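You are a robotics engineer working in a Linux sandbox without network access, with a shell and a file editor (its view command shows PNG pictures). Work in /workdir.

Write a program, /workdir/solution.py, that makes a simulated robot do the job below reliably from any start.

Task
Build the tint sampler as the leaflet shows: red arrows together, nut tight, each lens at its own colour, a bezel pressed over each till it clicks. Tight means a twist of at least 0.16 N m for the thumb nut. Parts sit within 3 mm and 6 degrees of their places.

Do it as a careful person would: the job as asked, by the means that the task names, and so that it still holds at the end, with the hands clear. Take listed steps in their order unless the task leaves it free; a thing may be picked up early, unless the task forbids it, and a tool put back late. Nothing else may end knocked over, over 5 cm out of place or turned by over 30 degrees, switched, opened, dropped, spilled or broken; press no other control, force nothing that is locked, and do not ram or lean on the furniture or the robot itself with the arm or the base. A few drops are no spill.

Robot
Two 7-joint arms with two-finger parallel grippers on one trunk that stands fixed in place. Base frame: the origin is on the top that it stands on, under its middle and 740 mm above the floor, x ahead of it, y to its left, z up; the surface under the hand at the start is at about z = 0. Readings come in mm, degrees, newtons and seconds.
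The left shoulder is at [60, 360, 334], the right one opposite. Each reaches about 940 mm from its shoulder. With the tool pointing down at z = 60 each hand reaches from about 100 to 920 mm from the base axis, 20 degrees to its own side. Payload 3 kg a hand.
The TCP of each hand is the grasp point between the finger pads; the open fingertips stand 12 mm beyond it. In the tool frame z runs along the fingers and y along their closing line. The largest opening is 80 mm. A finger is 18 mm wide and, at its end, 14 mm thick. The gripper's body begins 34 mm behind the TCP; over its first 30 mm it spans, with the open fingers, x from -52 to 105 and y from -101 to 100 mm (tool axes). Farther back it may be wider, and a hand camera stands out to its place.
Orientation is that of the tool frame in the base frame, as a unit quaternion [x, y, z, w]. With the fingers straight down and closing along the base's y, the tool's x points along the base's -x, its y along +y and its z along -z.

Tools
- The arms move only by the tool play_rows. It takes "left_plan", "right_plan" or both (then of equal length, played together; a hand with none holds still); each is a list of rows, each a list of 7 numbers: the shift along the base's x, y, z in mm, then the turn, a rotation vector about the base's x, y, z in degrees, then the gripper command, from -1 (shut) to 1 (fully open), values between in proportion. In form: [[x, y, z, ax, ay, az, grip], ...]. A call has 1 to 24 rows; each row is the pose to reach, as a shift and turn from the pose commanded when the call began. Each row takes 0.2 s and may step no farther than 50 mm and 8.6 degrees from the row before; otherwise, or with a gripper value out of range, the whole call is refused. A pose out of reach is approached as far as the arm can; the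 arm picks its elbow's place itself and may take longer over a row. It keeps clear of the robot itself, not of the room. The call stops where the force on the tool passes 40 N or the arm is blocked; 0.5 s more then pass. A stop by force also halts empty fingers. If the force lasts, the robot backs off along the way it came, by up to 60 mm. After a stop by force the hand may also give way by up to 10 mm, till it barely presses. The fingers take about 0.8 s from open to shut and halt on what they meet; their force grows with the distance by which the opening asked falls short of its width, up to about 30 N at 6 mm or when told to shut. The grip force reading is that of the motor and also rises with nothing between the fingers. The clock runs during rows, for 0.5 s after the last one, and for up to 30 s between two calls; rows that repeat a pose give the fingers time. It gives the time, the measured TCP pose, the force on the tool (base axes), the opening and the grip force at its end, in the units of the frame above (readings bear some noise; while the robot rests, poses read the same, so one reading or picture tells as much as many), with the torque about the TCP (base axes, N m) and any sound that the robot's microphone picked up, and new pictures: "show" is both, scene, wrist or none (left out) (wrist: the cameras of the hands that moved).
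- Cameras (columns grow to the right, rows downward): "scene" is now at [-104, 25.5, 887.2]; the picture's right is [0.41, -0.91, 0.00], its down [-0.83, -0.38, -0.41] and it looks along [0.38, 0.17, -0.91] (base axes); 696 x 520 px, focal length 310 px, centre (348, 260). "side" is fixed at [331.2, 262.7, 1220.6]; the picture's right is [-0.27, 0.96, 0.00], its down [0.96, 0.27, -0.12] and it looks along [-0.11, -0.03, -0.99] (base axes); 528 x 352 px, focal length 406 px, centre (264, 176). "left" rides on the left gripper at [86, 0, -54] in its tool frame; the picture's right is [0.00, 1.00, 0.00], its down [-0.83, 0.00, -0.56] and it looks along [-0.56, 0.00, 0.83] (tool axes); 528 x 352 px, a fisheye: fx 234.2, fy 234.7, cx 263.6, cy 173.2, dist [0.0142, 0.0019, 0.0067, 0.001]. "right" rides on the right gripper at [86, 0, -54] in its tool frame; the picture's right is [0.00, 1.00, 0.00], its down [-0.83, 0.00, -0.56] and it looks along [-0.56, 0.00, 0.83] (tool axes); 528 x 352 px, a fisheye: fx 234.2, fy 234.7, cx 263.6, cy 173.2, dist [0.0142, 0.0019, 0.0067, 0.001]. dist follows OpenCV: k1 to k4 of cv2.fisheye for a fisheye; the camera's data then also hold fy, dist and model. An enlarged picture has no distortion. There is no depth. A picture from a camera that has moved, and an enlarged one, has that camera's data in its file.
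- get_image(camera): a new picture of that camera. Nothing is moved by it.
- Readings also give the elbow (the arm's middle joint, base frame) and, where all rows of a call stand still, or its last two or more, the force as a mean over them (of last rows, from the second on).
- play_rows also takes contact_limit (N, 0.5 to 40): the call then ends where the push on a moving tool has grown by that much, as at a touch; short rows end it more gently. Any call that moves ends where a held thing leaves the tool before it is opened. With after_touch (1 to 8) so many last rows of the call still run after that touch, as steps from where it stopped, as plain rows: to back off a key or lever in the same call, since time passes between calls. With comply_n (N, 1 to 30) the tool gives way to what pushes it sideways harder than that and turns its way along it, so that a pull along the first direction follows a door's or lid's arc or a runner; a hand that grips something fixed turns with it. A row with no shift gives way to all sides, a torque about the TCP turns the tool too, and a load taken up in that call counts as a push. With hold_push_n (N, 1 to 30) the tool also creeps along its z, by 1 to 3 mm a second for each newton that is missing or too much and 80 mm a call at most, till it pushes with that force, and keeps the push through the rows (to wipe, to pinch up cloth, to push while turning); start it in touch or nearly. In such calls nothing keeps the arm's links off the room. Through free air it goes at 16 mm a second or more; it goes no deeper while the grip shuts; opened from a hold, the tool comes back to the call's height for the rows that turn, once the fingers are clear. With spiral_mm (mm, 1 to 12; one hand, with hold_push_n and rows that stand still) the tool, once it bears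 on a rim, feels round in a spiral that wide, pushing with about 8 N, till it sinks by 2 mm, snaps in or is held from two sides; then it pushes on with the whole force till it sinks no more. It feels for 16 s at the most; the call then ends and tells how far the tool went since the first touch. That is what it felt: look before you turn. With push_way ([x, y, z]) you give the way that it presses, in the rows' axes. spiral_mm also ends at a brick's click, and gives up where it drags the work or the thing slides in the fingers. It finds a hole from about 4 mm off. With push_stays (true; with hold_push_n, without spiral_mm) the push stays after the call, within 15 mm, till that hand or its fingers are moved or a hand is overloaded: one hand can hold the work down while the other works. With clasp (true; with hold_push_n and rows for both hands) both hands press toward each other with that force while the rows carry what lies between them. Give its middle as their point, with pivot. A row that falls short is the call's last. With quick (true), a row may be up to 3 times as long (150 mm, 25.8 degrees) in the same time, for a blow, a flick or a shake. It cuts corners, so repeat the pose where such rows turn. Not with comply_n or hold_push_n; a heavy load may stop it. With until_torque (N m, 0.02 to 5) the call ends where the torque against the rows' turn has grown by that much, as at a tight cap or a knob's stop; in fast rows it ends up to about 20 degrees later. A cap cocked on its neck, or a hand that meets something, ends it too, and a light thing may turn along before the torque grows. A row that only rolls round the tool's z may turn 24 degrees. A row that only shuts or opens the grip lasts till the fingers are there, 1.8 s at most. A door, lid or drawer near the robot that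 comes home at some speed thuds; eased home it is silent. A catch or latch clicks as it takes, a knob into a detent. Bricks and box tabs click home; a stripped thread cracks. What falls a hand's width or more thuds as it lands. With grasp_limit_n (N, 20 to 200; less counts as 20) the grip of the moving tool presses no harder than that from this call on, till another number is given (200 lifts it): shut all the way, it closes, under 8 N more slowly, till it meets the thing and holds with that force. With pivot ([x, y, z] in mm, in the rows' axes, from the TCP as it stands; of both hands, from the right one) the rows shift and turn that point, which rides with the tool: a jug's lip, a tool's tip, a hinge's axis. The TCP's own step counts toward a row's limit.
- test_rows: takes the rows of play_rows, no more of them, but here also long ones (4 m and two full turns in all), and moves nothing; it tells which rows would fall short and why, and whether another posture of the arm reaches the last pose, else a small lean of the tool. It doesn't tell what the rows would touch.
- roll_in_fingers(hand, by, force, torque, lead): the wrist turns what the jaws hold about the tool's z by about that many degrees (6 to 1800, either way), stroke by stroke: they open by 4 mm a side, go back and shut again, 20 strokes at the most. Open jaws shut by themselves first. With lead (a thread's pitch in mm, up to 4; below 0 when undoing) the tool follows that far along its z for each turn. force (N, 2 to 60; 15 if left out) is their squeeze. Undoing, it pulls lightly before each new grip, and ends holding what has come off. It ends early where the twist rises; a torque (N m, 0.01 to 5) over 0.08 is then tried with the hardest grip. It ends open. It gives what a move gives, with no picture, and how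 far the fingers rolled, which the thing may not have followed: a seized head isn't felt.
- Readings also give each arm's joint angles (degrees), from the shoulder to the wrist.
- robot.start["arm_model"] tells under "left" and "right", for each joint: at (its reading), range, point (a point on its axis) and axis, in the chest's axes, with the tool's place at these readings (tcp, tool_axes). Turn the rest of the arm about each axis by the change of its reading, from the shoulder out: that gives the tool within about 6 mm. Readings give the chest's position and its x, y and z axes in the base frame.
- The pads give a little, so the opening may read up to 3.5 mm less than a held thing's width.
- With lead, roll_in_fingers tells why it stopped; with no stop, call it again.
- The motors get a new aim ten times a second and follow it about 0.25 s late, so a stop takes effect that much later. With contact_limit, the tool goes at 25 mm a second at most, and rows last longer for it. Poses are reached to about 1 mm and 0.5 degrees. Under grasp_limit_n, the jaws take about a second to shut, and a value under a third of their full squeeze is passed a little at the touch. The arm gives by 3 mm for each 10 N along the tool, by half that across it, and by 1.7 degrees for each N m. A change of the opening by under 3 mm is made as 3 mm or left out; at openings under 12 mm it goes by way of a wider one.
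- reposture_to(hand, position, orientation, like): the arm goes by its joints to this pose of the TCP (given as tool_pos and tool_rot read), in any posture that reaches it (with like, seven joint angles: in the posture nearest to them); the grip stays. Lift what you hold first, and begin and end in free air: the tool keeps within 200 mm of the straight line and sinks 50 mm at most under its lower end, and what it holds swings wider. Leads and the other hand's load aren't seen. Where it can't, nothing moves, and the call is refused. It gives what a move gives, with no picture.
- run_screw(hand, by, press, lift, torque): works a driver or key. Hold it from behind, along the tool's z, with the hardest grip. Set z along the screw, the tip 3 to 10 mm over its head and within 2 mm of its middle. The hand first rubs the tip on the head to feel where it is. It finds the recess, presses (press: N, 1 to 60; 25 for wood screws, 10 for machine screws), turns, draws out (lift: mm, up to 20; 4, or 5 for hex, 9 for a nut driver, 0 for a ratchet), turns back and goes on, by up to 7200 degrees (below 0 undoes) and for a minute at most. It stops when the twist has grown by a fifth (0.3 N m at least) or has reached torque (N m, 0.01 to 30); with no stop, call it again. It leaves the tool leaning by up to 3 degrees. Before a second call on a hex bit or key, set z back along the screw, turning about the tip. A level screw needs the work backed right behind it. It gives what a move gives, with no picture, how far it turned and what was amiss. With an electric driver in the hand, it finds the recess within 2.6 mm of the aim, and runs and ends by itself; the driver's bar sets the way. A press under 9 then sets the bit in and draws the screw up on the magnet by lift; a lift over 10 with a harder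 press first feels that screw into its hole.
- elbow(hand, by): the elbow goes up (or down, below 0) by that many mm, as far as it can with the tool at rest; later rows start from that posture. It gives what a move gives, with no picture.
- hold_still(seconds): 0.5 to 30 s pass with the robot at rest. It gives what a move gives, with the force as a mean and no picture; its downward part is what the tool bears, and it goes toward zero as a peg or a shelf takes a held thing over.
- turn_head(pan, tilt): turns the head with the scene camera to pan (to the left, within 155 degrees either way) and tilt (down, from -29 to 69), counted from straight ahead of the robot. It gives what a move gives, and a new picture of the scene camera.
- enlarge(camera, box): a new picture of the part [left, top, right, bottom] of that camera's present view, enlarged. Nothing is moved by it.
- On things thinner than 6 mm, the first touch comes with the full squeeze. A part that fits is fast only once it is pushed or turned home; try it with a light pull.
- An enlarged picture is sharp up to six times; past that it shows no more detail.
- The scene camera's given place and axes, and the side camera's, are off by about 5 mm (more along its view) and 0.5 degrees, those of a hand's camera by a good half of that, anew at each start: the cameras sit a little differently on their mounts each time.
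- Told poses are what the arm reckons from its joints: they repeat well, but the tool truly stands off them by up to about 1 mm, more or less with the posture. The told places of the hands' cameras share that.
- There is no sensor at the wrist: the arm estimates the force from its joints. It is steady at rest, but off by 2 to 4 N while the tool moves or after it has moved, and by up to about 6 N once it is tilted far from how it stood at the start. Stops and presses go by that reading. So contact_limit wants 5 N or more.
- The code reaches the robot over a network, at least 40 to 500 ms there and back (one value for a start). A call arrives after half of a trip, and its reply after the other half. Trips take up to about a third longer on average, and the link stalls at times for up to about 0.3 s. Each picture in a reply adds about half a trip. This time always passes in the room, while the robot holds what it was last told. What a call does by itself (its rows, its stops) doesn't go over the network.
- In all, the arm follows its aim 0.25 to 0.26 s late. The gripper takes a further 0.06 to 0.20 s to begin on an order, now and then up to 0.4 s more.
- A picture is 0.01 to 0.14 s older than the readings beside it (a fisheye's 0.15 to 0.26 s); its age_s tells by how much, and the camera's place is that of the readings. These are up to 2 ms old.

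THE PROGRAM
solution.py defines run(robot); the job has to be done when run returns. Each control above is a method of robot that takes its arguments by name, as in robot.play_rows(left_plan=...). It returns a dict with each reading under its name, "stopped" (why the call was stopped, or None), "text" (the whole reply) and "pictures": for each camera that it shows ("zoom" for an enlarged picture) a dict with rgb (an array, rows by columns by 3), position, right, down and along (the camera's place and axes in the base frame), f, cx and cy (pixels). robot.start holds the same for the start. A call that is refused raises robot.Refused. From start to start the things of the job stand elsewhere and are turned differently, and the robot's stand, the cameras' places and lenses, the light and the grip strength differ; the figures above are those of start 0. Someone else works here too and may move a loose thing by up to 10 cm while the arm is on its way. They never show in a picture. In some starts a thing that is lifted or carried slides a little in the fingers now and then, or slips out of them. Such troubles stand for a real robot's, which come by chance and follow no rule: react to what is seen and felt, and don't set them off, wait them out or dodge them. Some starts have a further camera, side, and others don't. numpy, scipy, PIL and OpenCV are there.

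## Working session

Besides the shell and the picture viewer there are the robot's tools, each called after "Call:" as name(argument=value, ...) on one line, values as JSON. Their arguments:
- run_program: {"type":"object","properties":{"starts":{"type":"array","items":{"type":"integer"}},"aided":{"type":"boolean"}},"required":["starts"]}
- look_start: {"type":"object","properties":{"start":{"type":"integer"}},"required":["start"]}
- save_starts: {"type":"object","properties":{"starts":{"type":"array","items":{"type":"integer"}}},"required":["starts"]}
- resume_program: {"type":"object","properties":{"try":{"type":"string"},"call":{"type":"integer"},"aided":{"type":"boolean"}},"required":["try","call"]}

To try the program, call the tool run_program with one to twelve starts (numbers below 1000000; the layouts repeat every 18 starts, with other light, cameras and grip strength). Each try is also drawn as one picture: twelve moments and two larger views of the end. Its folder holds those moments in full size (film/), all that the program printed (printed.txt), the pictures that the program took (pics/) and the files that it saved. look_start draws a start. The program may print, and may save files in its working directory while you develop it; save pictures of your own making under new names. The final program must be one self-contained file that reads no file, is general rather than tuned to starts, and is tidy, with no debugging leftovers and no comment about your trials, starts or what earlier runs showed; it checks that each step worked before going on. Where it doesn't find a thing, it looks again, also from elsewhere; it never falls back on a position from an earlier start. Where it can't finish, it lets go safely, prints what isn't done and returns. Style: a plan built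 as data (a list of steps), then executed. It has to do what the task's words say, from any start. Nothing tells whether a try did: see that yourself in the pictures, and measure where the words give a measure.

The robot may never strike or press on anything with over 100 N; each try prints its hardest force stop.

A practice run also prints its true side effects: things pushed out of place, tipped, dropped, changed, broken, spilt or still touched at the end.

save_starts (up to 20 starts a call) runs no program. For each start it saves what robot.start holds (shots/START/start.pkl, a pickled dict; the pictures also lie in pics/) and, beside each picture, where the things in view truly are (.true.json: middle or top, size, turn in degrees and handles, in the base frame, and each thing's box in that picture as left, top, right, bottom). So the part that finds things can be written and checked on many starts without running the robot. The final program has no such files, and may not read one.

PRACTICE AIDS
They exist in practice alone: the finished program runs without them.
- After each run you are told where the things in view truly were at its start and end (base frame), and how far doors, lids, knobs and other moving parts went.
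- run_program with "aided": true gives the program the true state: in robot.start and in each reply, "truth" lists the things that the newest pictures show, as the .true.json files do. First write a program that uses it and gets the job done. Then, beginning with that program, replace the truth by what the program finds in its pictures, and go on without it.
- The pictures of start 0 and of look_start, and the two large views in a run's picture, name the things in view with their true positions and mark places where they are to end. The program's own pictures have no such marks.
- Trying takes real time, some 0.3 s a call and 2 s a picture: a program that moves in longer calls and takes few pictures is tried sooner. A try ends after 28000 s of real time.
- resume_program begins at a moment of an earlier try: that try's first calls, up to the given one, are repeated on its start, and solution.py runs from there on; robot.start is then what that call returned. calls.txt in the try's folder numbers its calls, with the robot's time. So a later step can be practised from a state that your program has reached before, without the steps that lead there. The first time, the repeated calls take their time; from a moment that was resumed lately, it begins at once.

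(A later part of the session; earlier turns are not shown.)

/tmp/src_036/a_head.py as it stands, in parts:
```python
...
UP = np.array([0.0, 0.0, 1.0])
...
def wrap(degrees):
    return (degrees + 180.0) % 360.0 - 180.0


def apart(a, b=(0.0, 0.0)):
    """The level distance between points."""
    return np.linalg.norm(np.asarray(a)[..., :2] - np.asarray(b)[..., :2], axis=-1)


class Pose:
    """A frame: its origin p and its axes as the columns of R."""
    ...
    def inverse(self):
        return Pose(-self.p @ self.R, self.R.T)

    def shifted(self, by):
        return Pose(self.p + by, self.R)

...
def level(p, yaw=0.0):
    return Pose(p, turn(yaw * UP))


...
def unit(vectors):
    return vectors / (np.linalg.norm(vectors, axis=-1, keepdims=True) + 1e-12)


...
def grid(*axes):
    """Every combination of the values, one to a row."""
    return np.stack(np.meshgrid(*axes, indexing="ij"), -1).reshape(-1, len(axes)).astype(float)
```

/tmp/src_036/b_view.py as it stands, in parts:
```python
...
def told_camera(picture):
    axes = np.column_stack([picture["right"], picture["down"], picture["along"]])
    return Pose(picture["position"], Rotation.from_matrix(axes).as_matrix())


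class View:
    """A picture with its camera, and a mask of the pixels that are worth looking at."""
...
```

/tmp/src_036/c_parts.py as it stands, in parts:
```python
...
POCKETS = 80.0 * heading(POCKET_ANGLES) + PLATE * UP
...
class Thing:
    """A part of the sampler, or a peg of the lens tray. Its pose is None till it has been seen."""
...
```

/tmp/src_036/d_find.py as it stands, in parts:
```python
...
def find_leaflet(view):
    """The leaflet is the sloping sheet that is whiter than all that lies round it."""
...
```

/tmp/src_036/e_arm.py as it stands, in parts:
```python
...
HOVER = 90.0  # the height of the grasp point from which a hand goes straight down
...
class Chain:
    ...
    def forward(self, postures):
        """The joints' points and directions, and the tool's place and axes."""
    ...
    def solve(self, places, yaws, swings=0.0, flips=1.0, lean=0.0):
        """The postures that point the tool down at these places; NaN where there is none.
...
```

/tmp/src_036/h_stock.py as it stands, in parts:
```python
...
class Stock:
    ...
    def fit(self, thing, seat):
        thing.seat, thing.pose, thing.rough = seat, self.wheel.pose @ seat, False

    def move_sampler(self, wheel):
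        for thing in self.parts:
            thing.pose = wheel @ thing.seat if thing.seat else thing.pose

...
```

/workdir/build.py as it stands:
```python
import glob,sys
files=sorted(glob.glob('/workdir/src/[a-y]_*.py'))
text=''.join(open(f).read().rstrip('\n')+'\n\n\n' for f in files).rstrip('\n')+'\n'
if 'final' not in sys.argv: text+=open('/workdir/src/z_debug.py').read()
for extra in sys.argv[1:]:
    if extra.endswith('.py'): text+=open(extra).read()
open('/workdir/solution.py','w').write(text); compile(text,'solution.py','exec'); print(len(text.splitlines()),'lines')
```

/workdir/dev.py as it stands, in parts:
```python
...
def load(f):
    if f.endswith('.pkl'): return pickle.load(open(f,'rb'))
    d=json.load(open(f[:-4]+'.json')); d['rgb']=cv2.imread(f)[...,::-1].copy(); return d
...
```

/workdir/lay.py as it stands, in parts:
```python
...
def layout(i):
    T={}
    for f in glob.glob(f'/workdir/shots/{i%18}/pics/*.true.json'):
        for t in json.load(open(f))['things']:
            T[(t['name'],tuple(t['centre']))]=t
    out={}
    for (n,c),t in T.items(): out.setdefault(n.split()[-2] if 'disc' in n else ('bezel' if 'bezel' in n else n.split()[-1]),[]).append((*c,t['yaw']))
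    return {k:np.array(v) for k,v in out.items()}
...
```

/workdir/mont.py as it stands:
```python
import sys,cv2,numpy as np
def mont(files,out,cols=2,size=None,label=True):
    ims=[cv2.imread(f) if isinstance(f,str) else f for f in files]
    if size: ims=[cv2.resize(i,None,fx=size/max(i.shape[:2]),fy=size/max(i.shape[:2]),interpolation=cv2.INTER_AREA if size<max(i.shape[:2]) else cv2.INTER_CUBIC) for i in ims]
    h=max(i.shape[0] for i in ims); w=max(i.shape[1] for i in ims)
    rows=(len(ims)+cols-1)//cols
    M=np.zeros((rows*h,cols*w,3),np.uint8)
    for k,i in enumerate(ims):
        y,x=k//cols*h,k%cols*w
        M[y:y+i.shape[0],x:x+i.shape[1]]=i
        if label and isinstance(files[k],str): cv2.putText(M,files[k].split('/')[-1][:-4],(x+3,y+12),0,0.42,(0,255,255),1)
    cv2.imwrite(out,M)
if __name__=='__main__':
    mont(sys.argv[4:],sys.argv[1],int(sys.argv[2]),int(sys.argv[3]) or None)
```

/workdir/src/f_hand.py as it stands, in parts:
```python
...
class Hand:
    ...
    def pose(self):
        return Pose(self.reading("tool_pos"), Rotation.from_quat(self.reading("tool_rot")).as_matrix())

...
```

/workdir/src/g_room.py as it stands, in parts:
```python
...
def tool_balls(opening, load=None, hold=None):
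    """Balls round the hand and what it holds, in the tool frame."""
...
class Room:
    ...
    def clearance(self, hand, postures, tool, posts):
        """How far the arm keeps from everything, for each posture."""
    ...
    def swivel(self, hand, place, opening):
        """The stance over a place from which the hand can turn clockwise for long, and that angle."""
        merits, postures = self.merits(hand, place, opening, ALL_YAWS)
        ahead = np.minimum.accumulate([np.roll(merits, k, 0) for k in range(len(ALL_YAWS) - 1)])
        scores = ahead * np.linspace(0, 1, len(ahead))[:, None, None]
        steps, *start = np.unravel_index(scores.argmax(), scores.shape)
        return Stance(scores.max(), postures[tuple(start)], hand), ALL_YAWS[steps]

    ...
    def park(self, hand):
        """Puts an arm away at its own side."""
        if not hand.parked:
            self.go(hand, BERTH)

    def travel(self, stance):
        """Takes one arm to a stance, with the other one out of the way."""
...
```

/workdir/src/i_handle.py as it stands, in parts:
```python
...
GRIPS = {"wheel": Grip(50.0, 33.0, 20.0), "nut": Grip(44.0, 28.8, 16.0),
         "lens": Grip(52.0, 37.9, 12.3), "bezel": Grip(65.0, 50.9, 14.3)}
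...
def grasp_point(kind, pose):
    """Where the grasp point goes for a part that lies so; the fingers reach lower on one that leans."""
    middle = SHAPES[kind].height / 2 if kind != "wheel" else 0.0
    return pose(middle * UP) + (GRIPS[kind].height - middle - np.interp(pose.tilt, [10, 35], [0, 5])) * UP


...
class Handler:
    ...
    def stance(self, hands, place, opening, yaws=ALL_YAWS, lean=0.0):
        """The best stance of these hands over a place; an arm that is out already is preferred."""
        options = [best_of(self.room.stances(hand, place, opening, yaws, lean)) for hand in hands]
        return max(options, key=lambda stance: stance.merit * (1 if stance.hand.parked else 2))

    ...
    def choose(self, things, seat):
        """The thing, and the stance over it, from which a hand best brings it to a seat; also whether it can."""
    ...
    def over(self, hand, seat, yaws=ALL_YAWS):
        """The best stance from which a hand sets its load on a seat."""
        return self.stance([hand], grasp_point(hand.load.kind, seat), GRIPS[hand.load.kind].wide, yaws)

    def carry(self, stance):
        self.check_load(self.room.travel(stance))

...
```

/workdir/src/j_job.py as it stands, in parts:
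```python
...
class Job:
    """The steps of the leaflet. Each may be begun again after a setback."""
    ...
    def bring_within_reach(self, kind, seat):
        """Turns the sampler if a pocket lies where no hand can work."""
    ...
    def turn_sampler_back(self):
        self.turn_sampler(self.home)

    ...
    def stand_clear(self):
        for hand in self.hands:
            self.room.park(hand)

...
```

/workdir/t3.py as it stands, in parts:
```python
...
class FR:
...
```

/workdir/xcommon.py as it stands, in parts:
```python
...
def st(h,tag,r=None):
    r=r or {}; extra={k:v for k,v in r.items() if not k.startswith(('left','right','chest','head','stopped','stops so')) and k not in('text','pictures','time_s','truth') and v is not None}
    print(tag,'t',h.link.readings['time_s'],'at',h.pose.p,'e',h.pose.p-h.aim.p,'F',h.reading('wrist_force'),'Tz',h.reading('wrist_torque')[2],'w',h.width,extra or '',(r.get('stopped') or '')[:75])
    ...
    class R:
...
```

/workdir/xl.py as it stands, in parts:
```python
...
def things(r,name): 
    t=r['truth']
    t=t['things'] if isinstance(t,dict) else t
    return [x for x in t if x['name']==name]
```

```bash
cd /workdir; cat src/d_find.py; cat src/z_debug.py; cat xcommon.py t3.py lay.py; cat tr.sh; nproc
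```

```text
# ---------------------------------------------------------------- finding things

def flat(*heights):
    return [level(height * UP) for height in heights]


def leaning(heights, tilts):
    return [level(height * UP, yaw).turned(tilt * heading(yaw + 90)) for height, tilt, yaw in grid(heights, tilts, range(0, 360, 30))]


def matches(view, shape, lies, centre, reach):
    """Where a shape matches the edges within reach of a point: Fits, the best first.

    lies are the poses, at x = y = 0, in which it may lie. The search runs in the picture as it would look from above.
    """
    centre, eye = np.array([*centre[:2], np.mean([lie.p[2] for lie in lies]) + shape.height]), view.camera.p
    step = min(3.0, shape.radius / 20)
    half = int((reach + 1.4 * shape.radius) / step)
    offsets = step * np.arange(-half, half + 1)
    pixels = view.project(centre + grid(offsets, offsets, [0])).reshape(len(offsets), -1, 2)
    zoom = step * view.scale(centre)
    smooth = cv2.GaussianBlur(view.rgb, (0, 0), 0.35 * zoom)
    from_above = cv2.remap(smooth, (pixels - 0.5).astype(np.float32), None, cv2.INTER_LINEAR)
    field = widened(thin_edges(from_above, max(1.0, 0.7 / zoom)) * view.shows(pixels), 1.2)

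    def flattened(points):
        return (eye + (points - eye) * (centre[2] - eye[2]) / (points[:, 2:] - eye[2]) - centre)[:, :2] / step

    found = []
    for lie in lies:
        growth = (centre[2] - eye[2]) / (lie.p[2] + shape.height - eye[2])
        pose = lie.shifted((eye + (centre - eye) / growth) * [1, 1, 0])
        outline = visible(shape, pose, view)
        points = flattened(pose(outline.points))
        along = unit(flattened(pose(outline.points + 0.1 * outline.tangents)) - points)
        size = int(np.abs(points).max()) + 1
        pattern = np.zeros((2 * size + 1, 2 * size + 1), complex)
        np.add.at(pattern, tuple(np.round(points).astype(int).T + size), (along[:, 0] - 1j * along[:, 1]) ** 2)
        scores = sum(cv2.filter2D(part(field).astype(np.float32), -1, part(pattern), borderType=cv2.BORDER_CONSTANT)
                     for part in (np.real, np.imag)) / len(points)
        for row, column in np.argwhere((scores == maximum_filter(scores, 15)) & (scores > 0.3)):
            shift = np.array([offsets[row], offsets[column], 0.0])
            if np.abs(shift).max() <= reach:
                found.append(Fit(pose.shifted(shift / growth), float(scores[row, column])))
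    return sorted(found, key=lambda fit: -fit.support)


def find_leaflet(view):
    """The leaflet is the sloping sheet that is whiter than all that lies round it."""
    white = cv2.GaussianBlur(view.rgb.min(2), (0, 0), 1.5) / np.percentile(view.rgb.min(2), 95)

    def whiteness(points):
        at = np.clip(view.project(points), 0, view.size - 1).astype(int)
        return white[at[..., 1], at[..., 0]]

    best = np.array([500.0, 0.0, 0.0])
    for reach, step in (([250, 650, 30], [14, 14, 5]), ([15, 15, 5], [3, 3, 1])):
        tries = best + grid(*(np.arange(-r, r + 1, s) for r, s in zip(reach, step)))
        axes, places = turn(tries[:, 2:] * UP).transpose(0, 2, 1), tries[:, None] * [1, 1, 0]
        inside, outside = (whiteness(leaflet_border(margin) @ axes + places) for margin in (-9, 9))
        scores = np.clip(inside - outside, -0.4, 0.4).mean(1)
        best = tries[scores.argmax()]
    return Fit(level(best * [1, 1, 0], best[2]), float(scores.max() / 0.4))


def redness(colours):
    return (colours[..., 0] - colours[..., 1:].max(-1)) / (colours.sum(-1) + 30)


def ring_colour(view, pose, radii, height):
    """The median colour on rings round a part's axis; NaN if they are out of sight."""
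    colours = view.colours(pose(np.vstack([circle(0, 0, height, radius).points for radius in radii])))
    return np.median(colours, 0) if len(colours) else np.full(3, np.nan)


def facing_arrow(view, kind, pose):
    """The pose of the foot or the wheel, turned so that its x axis points at the red arrow; None if none shows."""
    radius, height, step = (118.0, FOOT_TOP, 0.25) if kind == "foot" else (103.5, PLATE, 45.0)
    angles = np.arange(0.0, 360.0, step)
    patch = grid([radius - 2.5, radius, radius + 2.5], np.arange(-3.0, 3.1), [height])
    pixels = view.project(pose(patch @ turn(angles[:, None] * UP).transpose(0, 2, 1)))
    red = (redness(view.sample(pixels)) * view.shows(pixels)).mean(1)
    return pose.turned(angles[red.argmax()] * UP) if red.max() > np.median(red) + 0.07 else None


def unlikeness(colours, names):
    """How far each colour is from each of the named tints."""
    return np.nan_to_num(((unit(np.array(colours))[:, None] - unit(np.array([TINTS[name] for name in names]))) ** 2).sum(-1))


def read_dots(view, wheel):
    """For each colour, the number of the pocket that has its dot."""
    eye, colours = wheel.inverse()(view.camera.p), []
    for centre in DOTS:
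        seen = view.colours(wheel(in_sight(circle(*centre, 6.0), eye, SHAPES["wheel"].tubes).points))
        colours.append(np.median(seen, 0) if len(seen) else np.full(3, np.nan))
    if np.isnan(colours).any(1).sum() > 1:
        return None
    return {list(TINTS)[name]: int(pocket) for pocket, name in zip(*linear_sum_assignment(unlikeness(colours, TINTS)))}


def lens_at_pocket(view, pocket):
    """How a lens lies at a pocket, flat in it or with one side on the rim; None if neither suits the view."""
    shape = SHAPES["lens"]
    seated = view.locate(shape, pocket.shifted(0.4 * UP), np.array([0.35, 0.35, 0.4, 0.2, 0.2, 0.01]))
    perches = [pocket.shifted(3.6 * heading(way) + 2.1 * UP).turned(8.5 * heading(way - 90)) for way in range(0, 360, 45)]
    perched = max((view.locate(shape, perch, np.array([1, 1, 0.3, 2, 2, 0.01])) for perch in perches),
                  key=lambda fit: fit.support)
    best = perched if perched.support > seated.support + 0.045 and perched.pose.tilt > 4 else seated
    return best.pose if best.support > 0.62 else None


# How each kind is looked for from afar: the ways that it may lie, and the least support that counts.
FROM_AFAR = {
    "foot": (flat(0), 0.5),
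    "wheel": ([level([0, 0, 0], yaw) for yaw in range(0, 45, 5)], 0.45),
    "nut": (flat(0), 0.5),
    "bezel": (flat(0), 0.58),
    "lens": (flat(PEG_TOP) + leaning([PEG_TOP], [40]), 0.52),
}
Sighting = namedtuple("Sighting", "kind pose support colour rough")


def sightings(view, kind, centre, reach, rough):
    """All that looks like a thing of this kind within reach of a point."""
    shape, (lies, least) = SHAPES[kind], FROM_AFAR[kind]
    found, seen = [], []
    for pose, support in matches(view, shape, lies, centre, reach):
        if support < least or any(apart(pose.p, other) < 0.6 * shape.radius for other in seen):
            continue
        seen.append(pose.p)
        colour = ring_colour(view, pose, shape.radius * np.array([0.65, 0.75, 0.85]), shape.height)
        if kind in ("foot", "wheel"):
            pose = facing_arrow(view, kind, view.locate(shape, pose, np.array([3, 3, 0.5, 0.05, 0.05, 3])).pose)
        if pose and (kind != "nut" or redness(colour) > 0.15):
            found.append(Sighting(kind, level(pose.p, pose.yaw), support - 0.002 * pose.tilt, colour, rough))
    return found


def pinpoint(view, thing, reach, floor):
    """Exactly how a thing lies, from a close view of the place where it is expected; None if it isn't there.

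    floor gives the height of the surface at a place; nothing lies under it.
    """
    shape, near = SHAPES[thing.kind], thing.pose
    if thing.kind == "foot":
        guesses = [([level([0, 0, 0], near.yaw)], [2, 2, 0.7, 0.1, 0.1, 0.01])]
    elif thing.kind == "wheel":
        guesses = [([level(z * UP, near.yaw + off) for z, off in grid([0, FOOT_TOP], [-4, 0, 4])], [2, 2, 1, 0.1, 0.1, 2])]
    else:
        heights = np.arange(0, 60 if thing.kind == "nut" else 36, 4)
        guesses = [(flat(*heights), [1.5, 1.5, 2, 0.1, 0.1, 0.1]), (flat(*heights), [2, 2, 3, 5, 5, 0.1]),
                   (leaning(heights[1::3], [20, 40]), [2.5, 2.5, 4, 6, 6, 0.1])]
    best = Fit(None, 0.55)
    for lies, spread in guesses:
        found = matches(view, shape, lies, near.p, reach)
        for guess in [guess for guess in found if guess.pose.p[2] > floor(guess.pose.p) - 5][:3]:
            fit = view.locate(shape, guess.pose, np.array(spread))
            if fit.support > best.support + 0.02 and fit.pose.p[2] > floor(fit.pose.p) - 4:
                best = fit
        if best.support > 0.9:
            break
    if best.pose and thing.kind in ("foot", "wheel"):
        return facing_arrow(view, thing.kind, best.pose) or best.pose
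    return best.pose


def bare_places(view, mat):
    """Places where the table shows nothing but the mat's colour, and how far that holds round each."""
    step, xs, ys = 10.0, np.arange(0.0, 700.0, 10.0), np.arange(-800.0, 800.0, 10.0)
    places = grid(xs, ys, [0])
    pixels = view.project(places)
    bare = (np.linalg.norm(unit(view.sample(pixels)) - unit(mat), axis=1) < 0.15) & view.shows(pixels)
    room = step * distance_transform_edt(np.pad(bare.reshape(len(xs), -1), 1))[1:-1, 1:-1]
    return places, room.ravel()




# ---- development trace
import pickle as _pk, time as _tm
np.set_printoptions(precision=2, suppress=True, linewidth=200)
_T = open('trace.txt', 'w', buffering=1); _S = {'n': 0, 'link': None}
def _log(*a): print('%6.1f' % (_S['link'].readings['time_s'] if _S['link'] else 0), *a, file=_T)
def _p(P): return 'None' if P is None else '%s yaw %.1f tilt %.1f' % (P.p, P.yaw, P.tilt)
def _keep(view, tag):
    _S['n'] += 1; name = 'v%03d_%s' % (_S['n'], tag)
    d = dict(view.__dict__); d['rgb'] = d['rgb'].astype(np.uint8); d['camera'] = (view.camera.p, view.camera.R)
    _pk.dump(d, open(name + '.pkl', 'wb')); return name
def _wrap(owner, name, after=None, before=None):
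    f = owner[name] if isinstance(owner, dict) else getattr(owner, name)
    def g(*a, **k):
        if before: before(*a, **k)
        r = f(*a, **k)
        if after: after(r, *a, **k)
        return r
    owner.__setitem__(name, g) if isinstance(owner, dict) else setattr(owner, name, g)
def _call(r, link, control, **k):
    _S['link'] = link; _S['calls'] = _S.get('calls', 0) + 1
    if r.get('stopped') or r.get('heard'): _log('   ! call', _S['calls'], control, r.get('stopped'), r.get('heard'))
_wrap(Link, '__call__', _call)
_wrap(Job, 'attempt', before=lambda job, step: _log('== STEP', step.title, 'call', _S.get('calls', 0)))
def _dump(*a):
    job = _S.get('job')
    if job: _pk.dump(dict(things=[(t.kind, t.colour, t.pose and (t.pose.p, t.pose.R), t.seat and (t.seat.p, t.seat.R)) for t in job.room.things], leaflet=job.room.leaflet and (job.room.leaflet.p, job.room.leaflet.R), readings={k: v for k, v in job.link.readings.items() if k != 'pictures'}, bare=job.stock.bare, loads=[h.load and (job.room.things.index(h.load), h.hold.p, h.hold.R) for h in job.hands]), open('s%03d.pkl' % _S.get('calls', 0), 'wb'))
_wrap(Job, 'attempt', before=lambda job, step: _S.update(job=job))
_wrap(Setback, '__init__', before=lambda s, *a: (_log('   REFUSED' if isinstance(s, Refusal) else '   SETBACK', *a, 'call', _S.get('calls', 0)), isinstance(s, Refusal) or _dump()))
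_last = {}
_wrap(View, 'locate', lambda r, *a: _last.update(fit=r, all=_last.get('all', []) + [round(r.support, 2)]))
_wrap(globals(), 'pinpoint', lambda r, view, thing, *a: _log('  sight', thing.name, _p(r), 'was', thing.pose.p, _last['all'], _keep(view, thing.kind)), lambda *a: _last.update(all=[]))
_wrap(globals(), 'lens_at_pocket', lambda r, view, pocket: _log('  pocket', r and _p(pocket.inverse() @ r), _last['all'][0], max(_last['all'][1:]), _keep(view, 'pocket')), lambda *a: _last.update(all=[]))
_wrap(Stock, 'refit_sampler', lambda r, s, view: _log('  wheel', _p(s.wheel.pose), 'sup %.2f' % _last['fit'].support), lambda s, view: None)
_wrap(Handler, 'refit_hold', lambda r, s, h, view: _log('  hold', h.hold.p, 'tilt %.1f' % h.hold.tilt, 'sup %.2f' % _last['fit'].support, 'w', h.width), lambda s, h, view: _log('  look', _keep(view, 'hold')))
_wrap(Hand, 'rock_down', lambda r, h, goal, *a: _log('  rock', a, '%.2f' % r, 'xy', (h.pose.p - goal.p)[:2], 'F', h.reading('wrist_force'), 'w', h.width))
_wrap(Hand, 'screw', lambda r, h, angle, *a, **k: _log('  screw', angle, 'z %.1f' % h.pose.p[2], 'Tz', h.reading('wrist_torque')[2], 'F', h.reading('wrist_force'), h.posture.round()))
_wrap(Hand, 'calibrate', lambda r, h: _log('  calibrate', r, h.mount.p))
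_wrap(Room, 'travel', lambda r, room, st: _log('  travel', st.hand.side, 'merit %.1f' % st.merit, st.hand.pose.p.round(), 'yaw %.0f' % st.hand.yaw, st.hand.posture.round()))
_wrap(Stock, 'survey', lambda r, s: _log('  survey', [(t.name, *t.pose.p[:2].round().tolist()) for t in s.parts if t.seat is None]))
_wrap(Stock, 'likeliest', lambda r, s, x: _log('  round', {k: [round(f.support, 2) for f in v] for k, v in r.items() if v}))
_wrap(Job, 'press', lambda r, job, h, pose: _log('  pressed', '%.2f' % (h.pose.p[2] - pose.p[2]), 'w', h.width))
_wrap(Stock, 'fit', before=lambda s, thing, seat: _log('  FIT', thing.name, (s.wheel.pose @ seat).inverse()(thing.pose.p), 'tilt %.1f' % thing.pose.tilt))

def _tp(h, q, *s, o=Hand.take_posture):
    a = h.posture
    try: o(h, q, *s)
    except Setback as e:
        _log('   LEG', h.side, a.round().tolist(), q.round().tolist(), h.load and h.load.name); raise
Hand.take_posture = _tp
import sys; sys.path.insert(0,'/workdir')
from dev import *
def snap(name,view,*outs,**k):
    cv2.imwrite(name+'.png',show(view,*outs,**k)); keep(name,view)
def keep(name,view):
    d=dict(view.__dict__); d['rgb']=d['rgb'].astype(np.uint8); pickle.dump(d,open(name+'.pkl','wb'))
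def lv(f):
    v=View.__new__(View); v.__dict__=pickle.load(open(f,'rb')); v.rgb=v.rgb.astype(np.float32); return v
def pf(tag,f): print(tag,f.pose.p,'yaw %.2f'%f.pose.yaw,'tilt',f.pose.R[:2,2]*57.3,'sup %.2f'%f.support)
def st(h,tag,r=None):
    r=r or {}; extra={k:v for k,v in r.items() if not k.startswith(('left','right','chest','head','stopped','stops so')) and k not in('text','pictures','time_s','truth') and v is not None}
    print(tag,'t',h.link.readings['time_s'],'at',h.pose.p,'e',h.pose.p-h.aim.p,'F',h.reading('wrist_force'),'Tz',h.reading('wrist_torque')[2],'w',h.width,extra or '',(r.get('stopped') or '')[:75])
def resumed(robot,start):
    s=pickle.load(open(f'/workdir/shots/{start%18}/start.pkl','rb'))
    class R:
        def __getattr__(self,n): return getattr(robot,n)
    r=R(); r.start=s; link=Link(r); L=Hand(link,'left'); R_=Hand(link,'right')
    link('hold_still',seconds=.5)
    for h in(L,R_): h.aim=h.pose; h.opening=h.width if h.reading('grip_force')<10 else 0
    return link,L,R_
def go(h,p,yaw,swing=0):
    q=h.chain.solve(np.array(p,float),yaw,swing)[0]; t=h.link.readings['time_s']; q0=h.posture
    try: h.take_posture(q); print('go',p,yaw,swing,'dt %.1f'%(h.link.readings['time_s']-t),'q',h.posture.round(),'err',np.abs(h.posture-q).max().round(1),(h.pose.p-p).round(1))
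    except Setback as e: print('FAIL',p,yaw,swing,q,e)
def lv(f):
    v=View.__new__(View); v.__dict__=pickle.load(open(f,'rb')); v.rgb=v.rgb.astype(np.float32)
    if isinstance(v.camera,tuple): v.camera=Pose(*v.camera)
    return v
def V(run,n): return lv(glob.glob(f'/workdir/runs/{run}*/v{n:03d}_*.pkl')[0])
def sheet(ims,cols=3,size=520,out='/workdir/v/a.png'): mont(ims,out,cols,size)
from dev import *
from lay import layout
import time
class FR:
    Refused=KeyError
    def __init__(s,i): s.start=pickle.load(open(f'/workdir/shots/{i}/start.pkl','rb'))
def setup(i):
    link=Link(FR(i)); link.readings=dict(link.readings); H=[Hand(link,s) for s in('left','right')]; room=Room(H)
    for h in H:
        def tp(q,h=h): link.readings[h.side+'_joint angles']=q; h.n=getattr(h,'n',0)+1
        h.take_posture=tp
    return link,H,room
if __name__=='__main__':
  for i in range(18):
    link,H,room=setup(i); t=time.time()
    for h in H: room.park(h)
    o=[h.n for h in H]
    for h,sg in zip(H,(1,-1)): room.travel(h,h.chain.solve([430,640*sg,400],-150*sg)[0])
    print(i,o,[h.n for h in H],round(time.time()-t,2),H[0].posture,H[1].posture)
import json,glob,numpy as np
def layout(i):
    T={}
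    for f in glob.glob(f'/workdir/shots/{i%18}/pics/*.true.json'):
        for t in json.load(open(f))['things']:
            T[(t['name'],tuple(t['centre']))]=t
    out={}
    for (n,c),t in T.items(): out.setdefault(n.split()[-2] if 'disc' in n else ('bezel' if 'bezel' in n else n.split()[-1]),[]).append((*c,t['yaw']))
    return {k:np.array(v) for k,v in out.items()}
if __name__=='__main__':
  for i in range(18):
    L=layout(i); f=lambda a:'(%d,%d)'%tuple(a[:2])
    l=L['lens']
    print(i,'foot',f(L['foot'][0]),int(L['foot'][0][3]),'wheel',f(L['wheel'][0]) if 'wheel' in L else None,int(L['wheel'][0][3]) if 'wheel' in L else '','nut',f(L['nut'][0]) if 'nut' in L else None,'lens x%d..%d y%d..%d'%(l[:,0].min(),l[:,0].max(),l[:,1].min(),l[:,1].max()),'bez',' '.join(f(b) for b in L['bezel']))
#!/bin/bash
# tr.sh run from to [exclude]
awk -v a=$2 -v b=$3 '$1+0>=a && $1+0<=b' runs/$1*/trace.txt | grep -v "${4:-look v}" | sed 's/ yaw -\?0.0 tilt 0.0//; s/np.float64(\([0-9.]\{3\}\)[0-9]*)/\1/; s/; the commanded.*//; s/  */ /g; s/\(\[[0-9.]*, [0-9.]*, [0-9.]*\),[0-9., ]*\]/\1..]/' | cut -c1-${W:-170}
2
```

```bash
cd /workdir; cat dev.py | head -30; cat > t10.py <<'EOF'
exec(open('xcommon.py').read())
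from lay import layout
from t3 import FR
import time,sys
BZ=json.load(open('bezels.json'))
ORDER=[3,2,1,0,7,6,5,4]
def fake(i):
    job=Job(FR(i)); job.link.readings=dict(job.link.readings); L=layout(i); st=job.stock
    for h in job.hands:
        def tp(q,h=h):
            r=job.link.readings; r[h.side+'_joint angles']=q; _,_,p,R=h.chain.forward(q[None]); r[h.side+'_tool_pos']=p[0]; r[h.side+'_tool_rot']=Rotation.from_matrix(R[0]).as_quat(); h.n=getattr(h,'n',0)+1; h.aim=h.pose
        h.take_posture=tp
        p=np.array([*h.pose.p[:2],max(333,h.pose.p[2])]); reach=(p-h.chain.shoulder)*[1,1,0]
        p=p+unit(reach)*min(440-apart(reach),0)
        tp(h.chain.solve(p,h.yaw)[0])
    for h in job.hands: job.room.park(h)
    pic=job.link.readings['pictures']['scene']; job.room.leaflet=find_leaflet(View(pic,told_camera(pic))).pose
    lv_=lambda r,z:level([r[0],r[1],z],r[3]-90 if len(r)>3 else 0)
    st.foot.pose=lv_(L['foot'][0],0); st.wheel.pose=lv_(L['wheel'][0],0); st.nut.pose=lv_(L['nut'][0],0)
    for t,r in zip(st.lenses.values(),L['lens']): t.pose=lv_(r,20); job.room.things.append(Thing('peg',pose=lv_(r,0)))
    for t,r in zip(st.bezels,BZ[str(i)]): t.pose=lv_(r,0)
    return job
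def one(i):
    job=fake(i); st,H,room=job.stock,job.handler,job.room; out=['park%s'%[h.n for h in job.hands]]; t0=time.time()
    def do(things,seat):
        thing,take,direct=H.choose(things,seat); h=take.hand; h.n=0; tag='%s%s%.0f'%(thing.kind[0],h.side[0].upper(),take.merit)
        try:
            room.travel(take); h.load=thing; g=grasp_point(thing.kind,thing.pose); h.hold=Pose(g,h.pose.R).inverse()@thing.pose
            job.link.readings[h.side+'_width']=GRIPS[thing.kind].width
            if direct:
                s=H.over(h,seat,[seat.yaw+h.yaw-thing.pose.yaw]) if thing.kind=='wheel' else H.over(h,seat)
                out.append(tag+'/%.0f'%s.merit); H.carry(s)
                if h.n>3: out[-1]+='(%d)'%h.n
            else: out.append(tag+'/RELAY%s'%thing.pose.p[:2].round()+'lean'*(h.lean>5))
        except Setback as e: out.append(tag+' FAIL[%s %s]'%(thing.pose.p.round(),e))
        h.load=None; thing.pose=seat; return thing
    def ts(yaw):
        if abs(wrap(st.wheel.pose.yaw-yaw))>10: out.append('TURN%.0f'%wrap(yaw-job.home)); st.move_sampler(level(st.wheel.pose.p,yaw))
    job.turn_sampler=ts
    try: H.visit=None; s=H.stance(H.hands,[*st.foot.pose.p[:2],HOVER],80,st.foot.pose.yaw + grid([-70, 70], range(-45, 46, 15)).sum(1)); out.append('visit%.0f'%s.merit); room.travel(s)
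    except Setback as e: out.append('FAIL visit %s'%e)
    W=st.foot.pose.shifted(22*UP); do([st.wheel],W); st.fit(st.wheel,Pose([0,0,0])); st.fit(st.foot,Pose(-22*UP)); job.home=W.yaw
    do([st.nut],W.shifted(32*UP)); st.fit(st.nut,Pose(24*UP))
    for h in job.hands:
        s,span=room.swivel(h,W.p+48*UP,44); out.append('sw%.0f:%d'%(s.merit,span))
    for k,t in zip(ORDER,st.lenses.values()):
        if t.pose:
            job.bring_within_reach('lens',Pose(POCKETS[k])); do([t],st.wheel.pose@Pose(POCKETS[k])); st.fit(t,Pose(POCKETS[k]))
    B=[b for b in st.bezels if b.pose]
    for k in ORDER[:len(B)]:
        job.bring_within_reach('bezel',Pose(POCKETS[k])); b=do(B,st.wheel.pose@Pose(POCKETS[k])); B.remove(b); st.fit(b,Pose(POCKETS[k]))
    job.turn_sampler_back()
    try: job.stand_clear()
    except Setback as e: out.append('FAIL end')
    import re
    keep=[o for o in out if not re.fullmatch(r'\w\w(1[2-9]|[23]\d)/(1[2-9]|[23]\d)',o)]
    return '%d %.0fs '%(i,time.time()-t0)+' '.join(keep)
if __name__=='__main__':
    from multiprocessing import Pool
    for r in Pool().imap(one,list(map(int,sys.argv[1:])) or range(18)): print(r,flush=True)
EOF
python build.py final; timeout 560 python t10.py
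```

```text
import pickle, json, glob, os
from mont import mont
for _f in sorted(glob.glob('/workdir/src/[a-y]_*.py')): exec(compile(open(_f).read(),_f,'exec'))
def load(f):
    if f.endswith('.pkl'): return pickle.load(open(f,'rb'))
    d=json.load(open(f[:-4]+'.json')); d['rgb']=cv2.imread(f)[...,::-1].copy(); return d
def show(view,*outs,k=1,gam=.7,mask=False):
    im=((view.rgb[...,::-1]/255.)**gam*255).astype(np.uint8)
    if mask: im[view.open==0]//=2
    im=cv2.resize(im,None,fx=k,fy=k,interpolation=cv2.INTER_CUBIC)
    for P,col in zip(outs,[(0,255,255),(255,255,0),(0,0,255),(255,0,255)]*9):
        for u in view.project(P):
            if np.all(np.abs(u)<5000): cv2.circle(im,tuple(np.round((u*k-.5)*16).astype(int)),8,col,-1,cv2.LINE_AA,4)
    return im
np.set_printoptions(precision=2,suppress=True,linewidth=160)
1711 lines
0 10s park[3, 3] visit30 wL21/22(4) nL31/22(4) sw18:270 sw23:255 lR18/28(4) bR32/26(4) TURN-180 bL30/15(5) bR24/RELAY[ 74. 219.]lean TURN0
1 8s park[3, 3] visit30 wL31/31(4) sw24:270 sw24:270 lL27/16(4) lL26/29(4) lL28/25(4) bL32/26(4) bR31/26(4) bR30/26(4) bR19/23(4)
2 7s park[3, 3] visit30 sw20:285 sw23:255 lL27/19(4) lL26/21(4) bR31/26(4) bR32/26(4) bR32/26(4) bR30/26(4) bR30/24(4)
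3 6s park[3, 3] visit30 wL20/24(4) sw20:285 sw23:255 lL27/19(4) lL26/21(4) bR31/26(4) bR32/26(4) bR20/23(4)
4 7s park[3, 3] visit30 wL18/24(4) sw20:285 sw23:255 lL27/19(4) lL26/21(4) bR31/26(4) bR31/26(4) bR30/26(4) bR26/26(4) bR19/23(4)
5 6s park[3, 3] visit30 wL19/31(4) sw23:255 sw24:270 lL26/16(4) lL26/29(4) lL27/25(4) bR28/26(4)
6 7s park[3, 3] visit30 sw20:285 sw23:255 lL26/20(4) lL27/21(4) bL31/26(4) bR32/26(4) bR23/26(4) bR20/25(4) bL24/RELAY[ 197. -350.]lean
7 7s park[3, 3] visit30 wL19/31(4) sw24:270 sw23:270 lL27/18(4) lL27/20(4) lL28/29(4) bR31/26(4) bR32/26(4) bR26/26(4) bL25/20(4)
8 7s park[3, 3] visit30 sw14:300 sw19:270 lR24/27(4) TURN-180 lR17/29(4) lR26/29(4) TURN0 bR29/26(4) TURN-180 bL30/17(4) bL16 FAIL[[-32. 162.   0.] there is no clear route for the left arm] TURN0
9 4s park[3, 2] visit30 wL30/30(4) sw23:255 sw20:285 TURN-180 lR3/RELAY[ 174. -458.]lean lR22/16(4) TURN0 bR31/17(4) bR31/11 TURN-180 bR32/12(4) bR29/17(4) bR17/11 TURN0 bL-100 FAIL[[  -1. -491.    0.] the left hand has no room there]
10 7s park[3, 3] visit30 nL29/20(4) sw17:300 sw23:255 lL26/20(4) lL26/16(4) bR19/25(5) bR28/RELAY[135. 227.]lean bR27/RELAY[588.  12.]lean
11 6s park[3, 2] visit30 wL23/27(4) sw22:270 sw23:270 lL26/18(4) lL26/24(4) bR31/25(4) bR29/26(4) bR22/25(4) bR19/25(4) bL25/RELAY[  69. -214.]lean
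12 8s park[3, 3] visit30 wL18/19(5) nL31/20(4) sw17:300 sw23:255 lL27/19(4) bL31/16(5) bL25/19(5) bL24/25(4)
13 4s park[3, 3] visit30 wL22/31(4) sw24:270 sw23:270 lL26/RELAY[ 232. -325.]lean lL26/30(4) bL29/26(4) bL27/16(4) bR20/23(4)
14 6s park[3, 3] visit30 wL31/31(4) sw24:270 sw24:270 lL26/16(4) lL27/29(4) lL28/26(4) bR31/26(4) bR17/25(5) bL29/RELAY[  60. -188.]lean
15 5s park[3, 3] visit30 nL28/23(4) sw19:285 sw23:255 bR31/26(4) TURN-180 bR30/26(4) TURN0
16 6s park[3, 3] visit30 sw20:285 sw23:255 lL27/19(4) lL26/21(4) bR31/26(4) bR32/26(4) bR27/26(4) bR31/26(4) bL26/24(4)
17 6s park[3, 3] visit30 sw24:270 sw24:270 lL26/17(4) lL26/29(4) bL29/14(4) bR25/26(4) bL30/RELAY[ 247. -370.]lean bL30/RELAY[ 114. -211.]lean
```

```bash
cd /workdir; python lay.py | cut -c1-200; python - <<'EOF'
import json
B=json.load(open('bezels.json'))
for k in ('0','8','9'): print(k,[[round(x) for x in b[:2]] for b in B[k]])
EOF
ls shots/8/pics shots/9/pics; python - <<'EOF'
from mont import mont
import cv2
ims=[cv2.imread(f'/workdir/shots/{i}/pics/000_scene.png') for i in (8,9)]
mont(ims,'/workdir/v/a.png',2,800)
EOF
```

```text
0 foot (290,230) -90 wheel (211,591) 141 nut (442,387) lens x174..253 y-182..43 bez (74,219) (424,-31) (103,67) (399,-243) (417,-120)
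1 foot (383,177) -90 wheel (375,586) 61 nut (423,365) lens x228..300 y-230..-15 bez (449,6) (168,59) (634,-235) (93,-97) (482,-117)
2 foot (340,180) -90 wheel (403,507) 179 nut (455,336) lens x227..301 y-228..-11 bez (399,6) (129,68) (401,-324) (399,-107) (490,-15)
3 foot (340,180) -90 wheel (262,570) 131 nut (499,397) lens x230..308 y-225..-16 bez (385,-328) (99,175) (490,-354) (116,-160) (416,-11)
4 foot (340,180) -90 wheel (263,585) -98 nut (333,392) lens x227..305 y-230..-8 bez (355,-367) (112,82) (658,-192) (381,-235) (394,-1)
5 foot (362,161) -93 wheel (317,513) -170 nut (415,344) lens x225..300 y-229..-15 bez (123,-99) (116,167) (370,-44) (577,-223) (450,-38)
6 foot (340,180) -90 wheel (342,540) 104 nut (518,292) lens x230..307 y-226..-17 bez (541,-62) (386,-87) (457,-246) (347,-302) (427,-1)
7 foot (393,170) 90 wheel (273,562) 17 nut (489,484) lens x223..306 y-226..-10 bez (375,0) (195,184) (412,-90) (94,-165) (629,-211)
8 foot (248,257) -91 wheel (178,681) 8 nut (274,473) lens x124..205 y-125..79 bez (423,54) (254,-19) (-32,162) (288,-110) (334,-31)
9 foot (290,-270) -90 wheel (286,71) 87 nut (482,-105) lens x174..253 y-675..-458 bez (-1,-491) (487,-507) (42,-707) (327,-476) (411,-476)
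10 foot (340,280) -90 wheel (240,628) -55 nut (476,473) lens x228..304 y-132..86 bez (135,227) (165,-84) (535,-81) (428,25) (368,-97)
11 foot (340,166) -95 wheel (270,515) -165 nut (459,430) lens x227..305 y-225..-8 bez (513,-168) (576,-259) (366,-92) (69,-214) (128,-75)
12 foot (275,165) 179 wheel (326,532) -108 nut (472,300) lens x230..303 y-230..-12 bez (467,-28) (565,-147) (463,-153) (247,-325) (457,126)
13 foot (340,80) -90 wheel (318,429) -121 nut (498,127) lens x230..300 y-325..-115 bez (372,-104) (359,-193) (459,-114) (408,-338) (83,-143)
14 foot (375,174) -92 wheel (390,535) -170 nut (459,341) lens x224..300 y-226..-14 bez (559,-113) (464,-175) (379,-302) (413,-88) (413,-6)
15 foot (297,261) -93 wheel (353,638) 158 nut (469,359) lens x230..304 y-125..90 bez (417,64) (454,-207) (314,-244) (476,-45) (592,-79)
16 foot (340,180) -90 wheel (369,546) -74 nut (506,244) lens x223..303 y-229..-15 bez (380,-3) (375,-80) (398,-294) (512,-153) (621,-237)
17 foot (361,164) -91 wheel (269,512) 108 nut (452,325) lens x227..300 y-229..-11 bez (114,-211) (355,-291) (141,-33) (247,-370) (414,-81)
0 [[74, 219], [424, -31], [103, 67], [399, -243], [417, -120], [240, -279], [560, -161], [345, 51]]
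8 [[423, 54], [254, -19], [-32, 162], [288, -110], [334, -31], [206, -228], [359, -215], [275, 81]]
9 [[-1, -491], [487, -507], [42, -707], [327, -476], [411, -476], [339, -712], [430, -593], [516, -685]]
shots/8/pics:
000_left.json
000_left.png
000_left.true.json
000_right.json
000_right.png
000_right.true.json
000_scene.json
000_scene.png
000_scene.true.json
000_side.json
000_side.png
000_side.true.json

shots/9/pics:
000_left.json
000_left.png
000_left.true.json
000_right.json
000_right.png
000_right.true.json
000_scene.json
000_scene.png
000_scene.true.json
000_side.json
000_side.png
000_side.true.json
```

View /workdir/v/a.png

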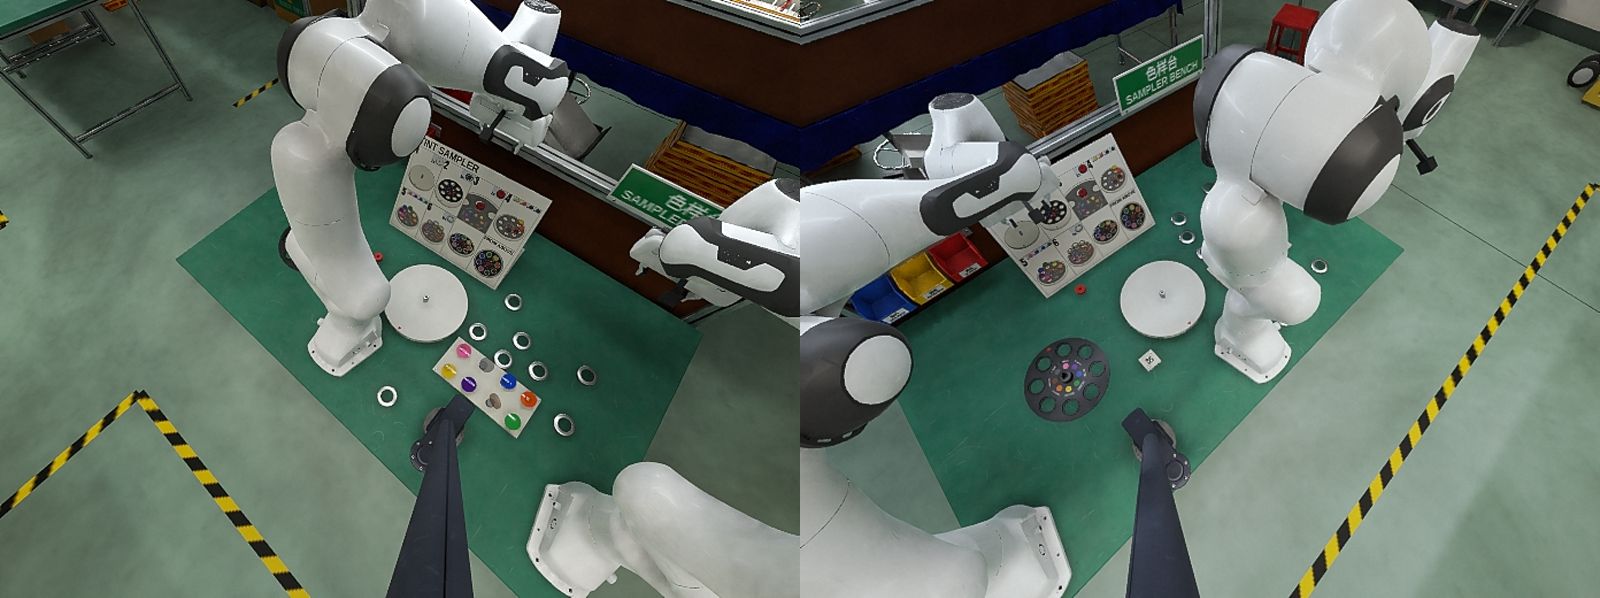

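```bash
cd /workdir; cat > t24.py <<'EOF'
exec(open('t10.py').read().split("if __name__")[0])
def probe(i,place,leans=(0,10,20,25,-20,-30,-40)):
    job=fake(i); room=job.room
    for h in job.hands:
        for lean in leans:
            posts, tool = room.posts(), tool_balls(65)
            posts = posts[(apart(posts, place) > posts[:, 2]) & (apart(posts, place) < posts[:, 2] + 330)]
            yaw, swing, flip = grid(np.arange(0,360,5), np.arange(-180,180,15), [1, -1]).T
            high, low = (h.chain.solve([*place[:2], z], yaw, swing, flip, lean) for z in (HOVER, place[2]))
            slack = np.minimum(h.chain.slack(high), h.chain.slack(low)); fit=slack>0
            if not fit.any(): print(h.side,lean,'no ik',slack.max()); continue
            clear = np.minimum(*(room.clearance(h, p[fit], tool, posts) for p in (high, low)))
            sc=np.minimum(clear,slack[fit]-2.5); k=sc.argmax()
            print(h.side,lean,'clear %.1f slack %.1f'%(clear[k],slack[fit][k]),yaw[fit][k],swing[fit][k],flip[fit][k],high[fit][k].round(),'maxclear %.1f'%clear.max())
probe(9,np.array([-1,-491,14.3]))
print()
probe(8,np.array([-32,162,14.3]))
job=fake(8); print(job.hands[0].chain.range.T)
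EOF
python t24.py; cat selfc.py | head -60
```

```text
left 0 no ik -90.0
left 10 no ik -90.0
left 20 clear -125.4 slack 0.5 275.0 0.0 1.0 [97. 69. -4. 50.  1. 41. 11.] maxclear -125.4
left 25 clear -84.5 slack 3.1 285.0 15.0 -1.0 [-62. -76. 136.  54.  45.  40.   7.] maxclear -84.5
left -20 clear -125.4 slack 0.5 95.0 0.0 1.0 [  97.   69.   -4.   50.    1.   41. -169.] maxclear -125.4
left -30 clear -70.1 slack 1.8 115.0 15.0 1.0 [ 122.   78.  -49.   56.   43.   36. -160.] maxclear -70.1
left -40 clear -64.0 slack 2.8 135.0 0.0 -1.0 [ -60.  -78.  136.   54.   10.   37. -117.] maxclear -64.0
right 0 no ik -3.475597810409397
right 10 clear 4.1 slack 3.3 75.0 150.0 1.0 [ -52.   12.  -69.  165. -157.  -22.  -38.] maxclear 5.4
right 20 clear 6.3 slack 3.8 100.0 150.0 1.0 [ -45.   25.  -65.  160. -155.  -29.  -55.] maxclear 15.7
right 25 clear 2.8 slack 0.7 105.0 -150.0 1.0 [-110.   17.   17.  158.  156.  -32.    5.] maxclear 2.8
right -20 clear -29.3 slack 3.0 220.0 150.0 1.0 [ -96.   15.  -34.  159. -156.  -30. -194.] maxclear -29.3
right -30 clear -26.7 slack 0.1 305.0 150.0 -1.0 [ 152.  -37.  113.  158. -153.  -33.  112.] maxclear -26.7
right -40 clear -45.8 slack 0.2 325.0 165.0 -1.0 [ 163.  -44.  120.  157. -161.  -32.  116.] maxclear -45.8

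left 0 clear 6.4 slack 4.8 0.0 120.0 1.0 [ 48.  16.  81. 163. 132. -21.  -5.] maxclear 25.6
left 10 clear 4.1 slack 7.1 200.0 -120.0 1.0 [  43.    3.   46.  167. -137.  -11.   68.] maxclear 15.1
left 20 clear 5.1 slack 7.8 180.0 -120.0 1.0 [  28.   14.   50.  165. -140.  -14.   38.] maxclear 11.2
left 25 clear 3.8 slack 7.3 180.0 -105.0 1.0 [  27.   17.   43.  167. -129.  -15.   18.] maxclear 11.0
left -20 clear 4.9 slack 7.8 0.0 -120.0 1.0 [  28.   14.   50.  165. -140.  -14. -142.] maxclear 11.0
left -30 clear 3.1 slack 9.4 0.0 -105.0 1.0 [  23.   22.   41.  166. -130.  -16. -167.] maxclear 9.8
left -40 clear 4.5 slack 4.4 190.0 45.0 1.0 [-117.   82.  -74.  163.   62.   81.  -82.] maxclear 10.2
right 0 clear -3.5 slack 2.0 30.0 45.0 1.0 [ 28.  63.  73. 125. -75.  62. 115.] maxclear -3.5
right 10 clear 2.3 slack 15.4 175.0 45.0 1.0 [ 22.  68.  74. 126. -74.  57. -34.] maxclear 2.3
right 20 clear 5.1 slack 7.9 180.0 45.0 1.0 [ 17.  78.  76. 126. -74.  57. -44.] maxclear 5.1
right 25 clear 3.7 slack 19.7 180.0 30.0 1.0 [ 25.  55.  64. 130. -44.  34. -62.] maxclear 3.7
right -20 clear 0.9 slack 8.5 155.0 -30.0 -1.0 [-11. -59. 112. 119.  46.  59. -80.] maxclear 0.9
right -30 clear 7.3 slack 9.8 165.0 -30.0 -1.0 [ -6. -69. 109. 116.  45.  63. -86.] maxclear 7.3
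right -40 clear 7.3 slack 8.7 165.0 -15.0 -1.0 [-10. -63. 115. 113.  26.  62. -73.] maxclear 11.4
[[-164.  -99. -164.   35. -164.  -33. -209.]
 [ 164.   99.  164.  172.  164.  179.  119.]]
exec(open('xcommon.py').read())
import re
s=load('shots/0/start.pkl')
CH={k:Chain(s['arm_model'][k], Pose(s["chest position"], np.transpose(s["chest axes"]))) for k in('left','right')}
PARK={k:c.solve(c.shoulder*[1,1,0]+[0,580*np.sign(c.shoulder[1]),330],0.)[0] for k,c in CH.items()}
def comps(side,q):
    c=CH[side]; o='left' if side=='right' else 'right'; tool=tool_balls(52.)
    up,out=arm_balls(c,q[None],tool); oth=arm_balls(CH[o],PARK[o][None],GRIPPER)[0]
    def pd(posts):
        posts=np.array(posts,float); aside=apart(out[0][:,:,None],posts)-posts[:,2]; above=out[0][:,:,None,2]-posts[:,3]
        return (np.where((aside>0)&(above>0),np.hypot(aside,above),np.maximum(aside,above)).min(2)-out[1]).min()
    own=[p[...,:5,:] if p.ndim>1 else p[:5] for p in up]
    _,_,P,R=c.forward(q[None])
    return np.array([gap(out,own)[0],gap(out,oth)[0],pd(PEDESTAL+[*c.shoulder[:2],0,0]),pd(PEDESTAL+[*CH[o].shoulder[:2],0,0]),pd(MAST)]),P[0],bearing(R[0,:,0])+180,Pose(P[0],R[0]).tilt
import collections
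D=[json.loads(l) for f in sorted(glob.glob('runs/037*/probe.jsonl')) for l in open(f)]
```

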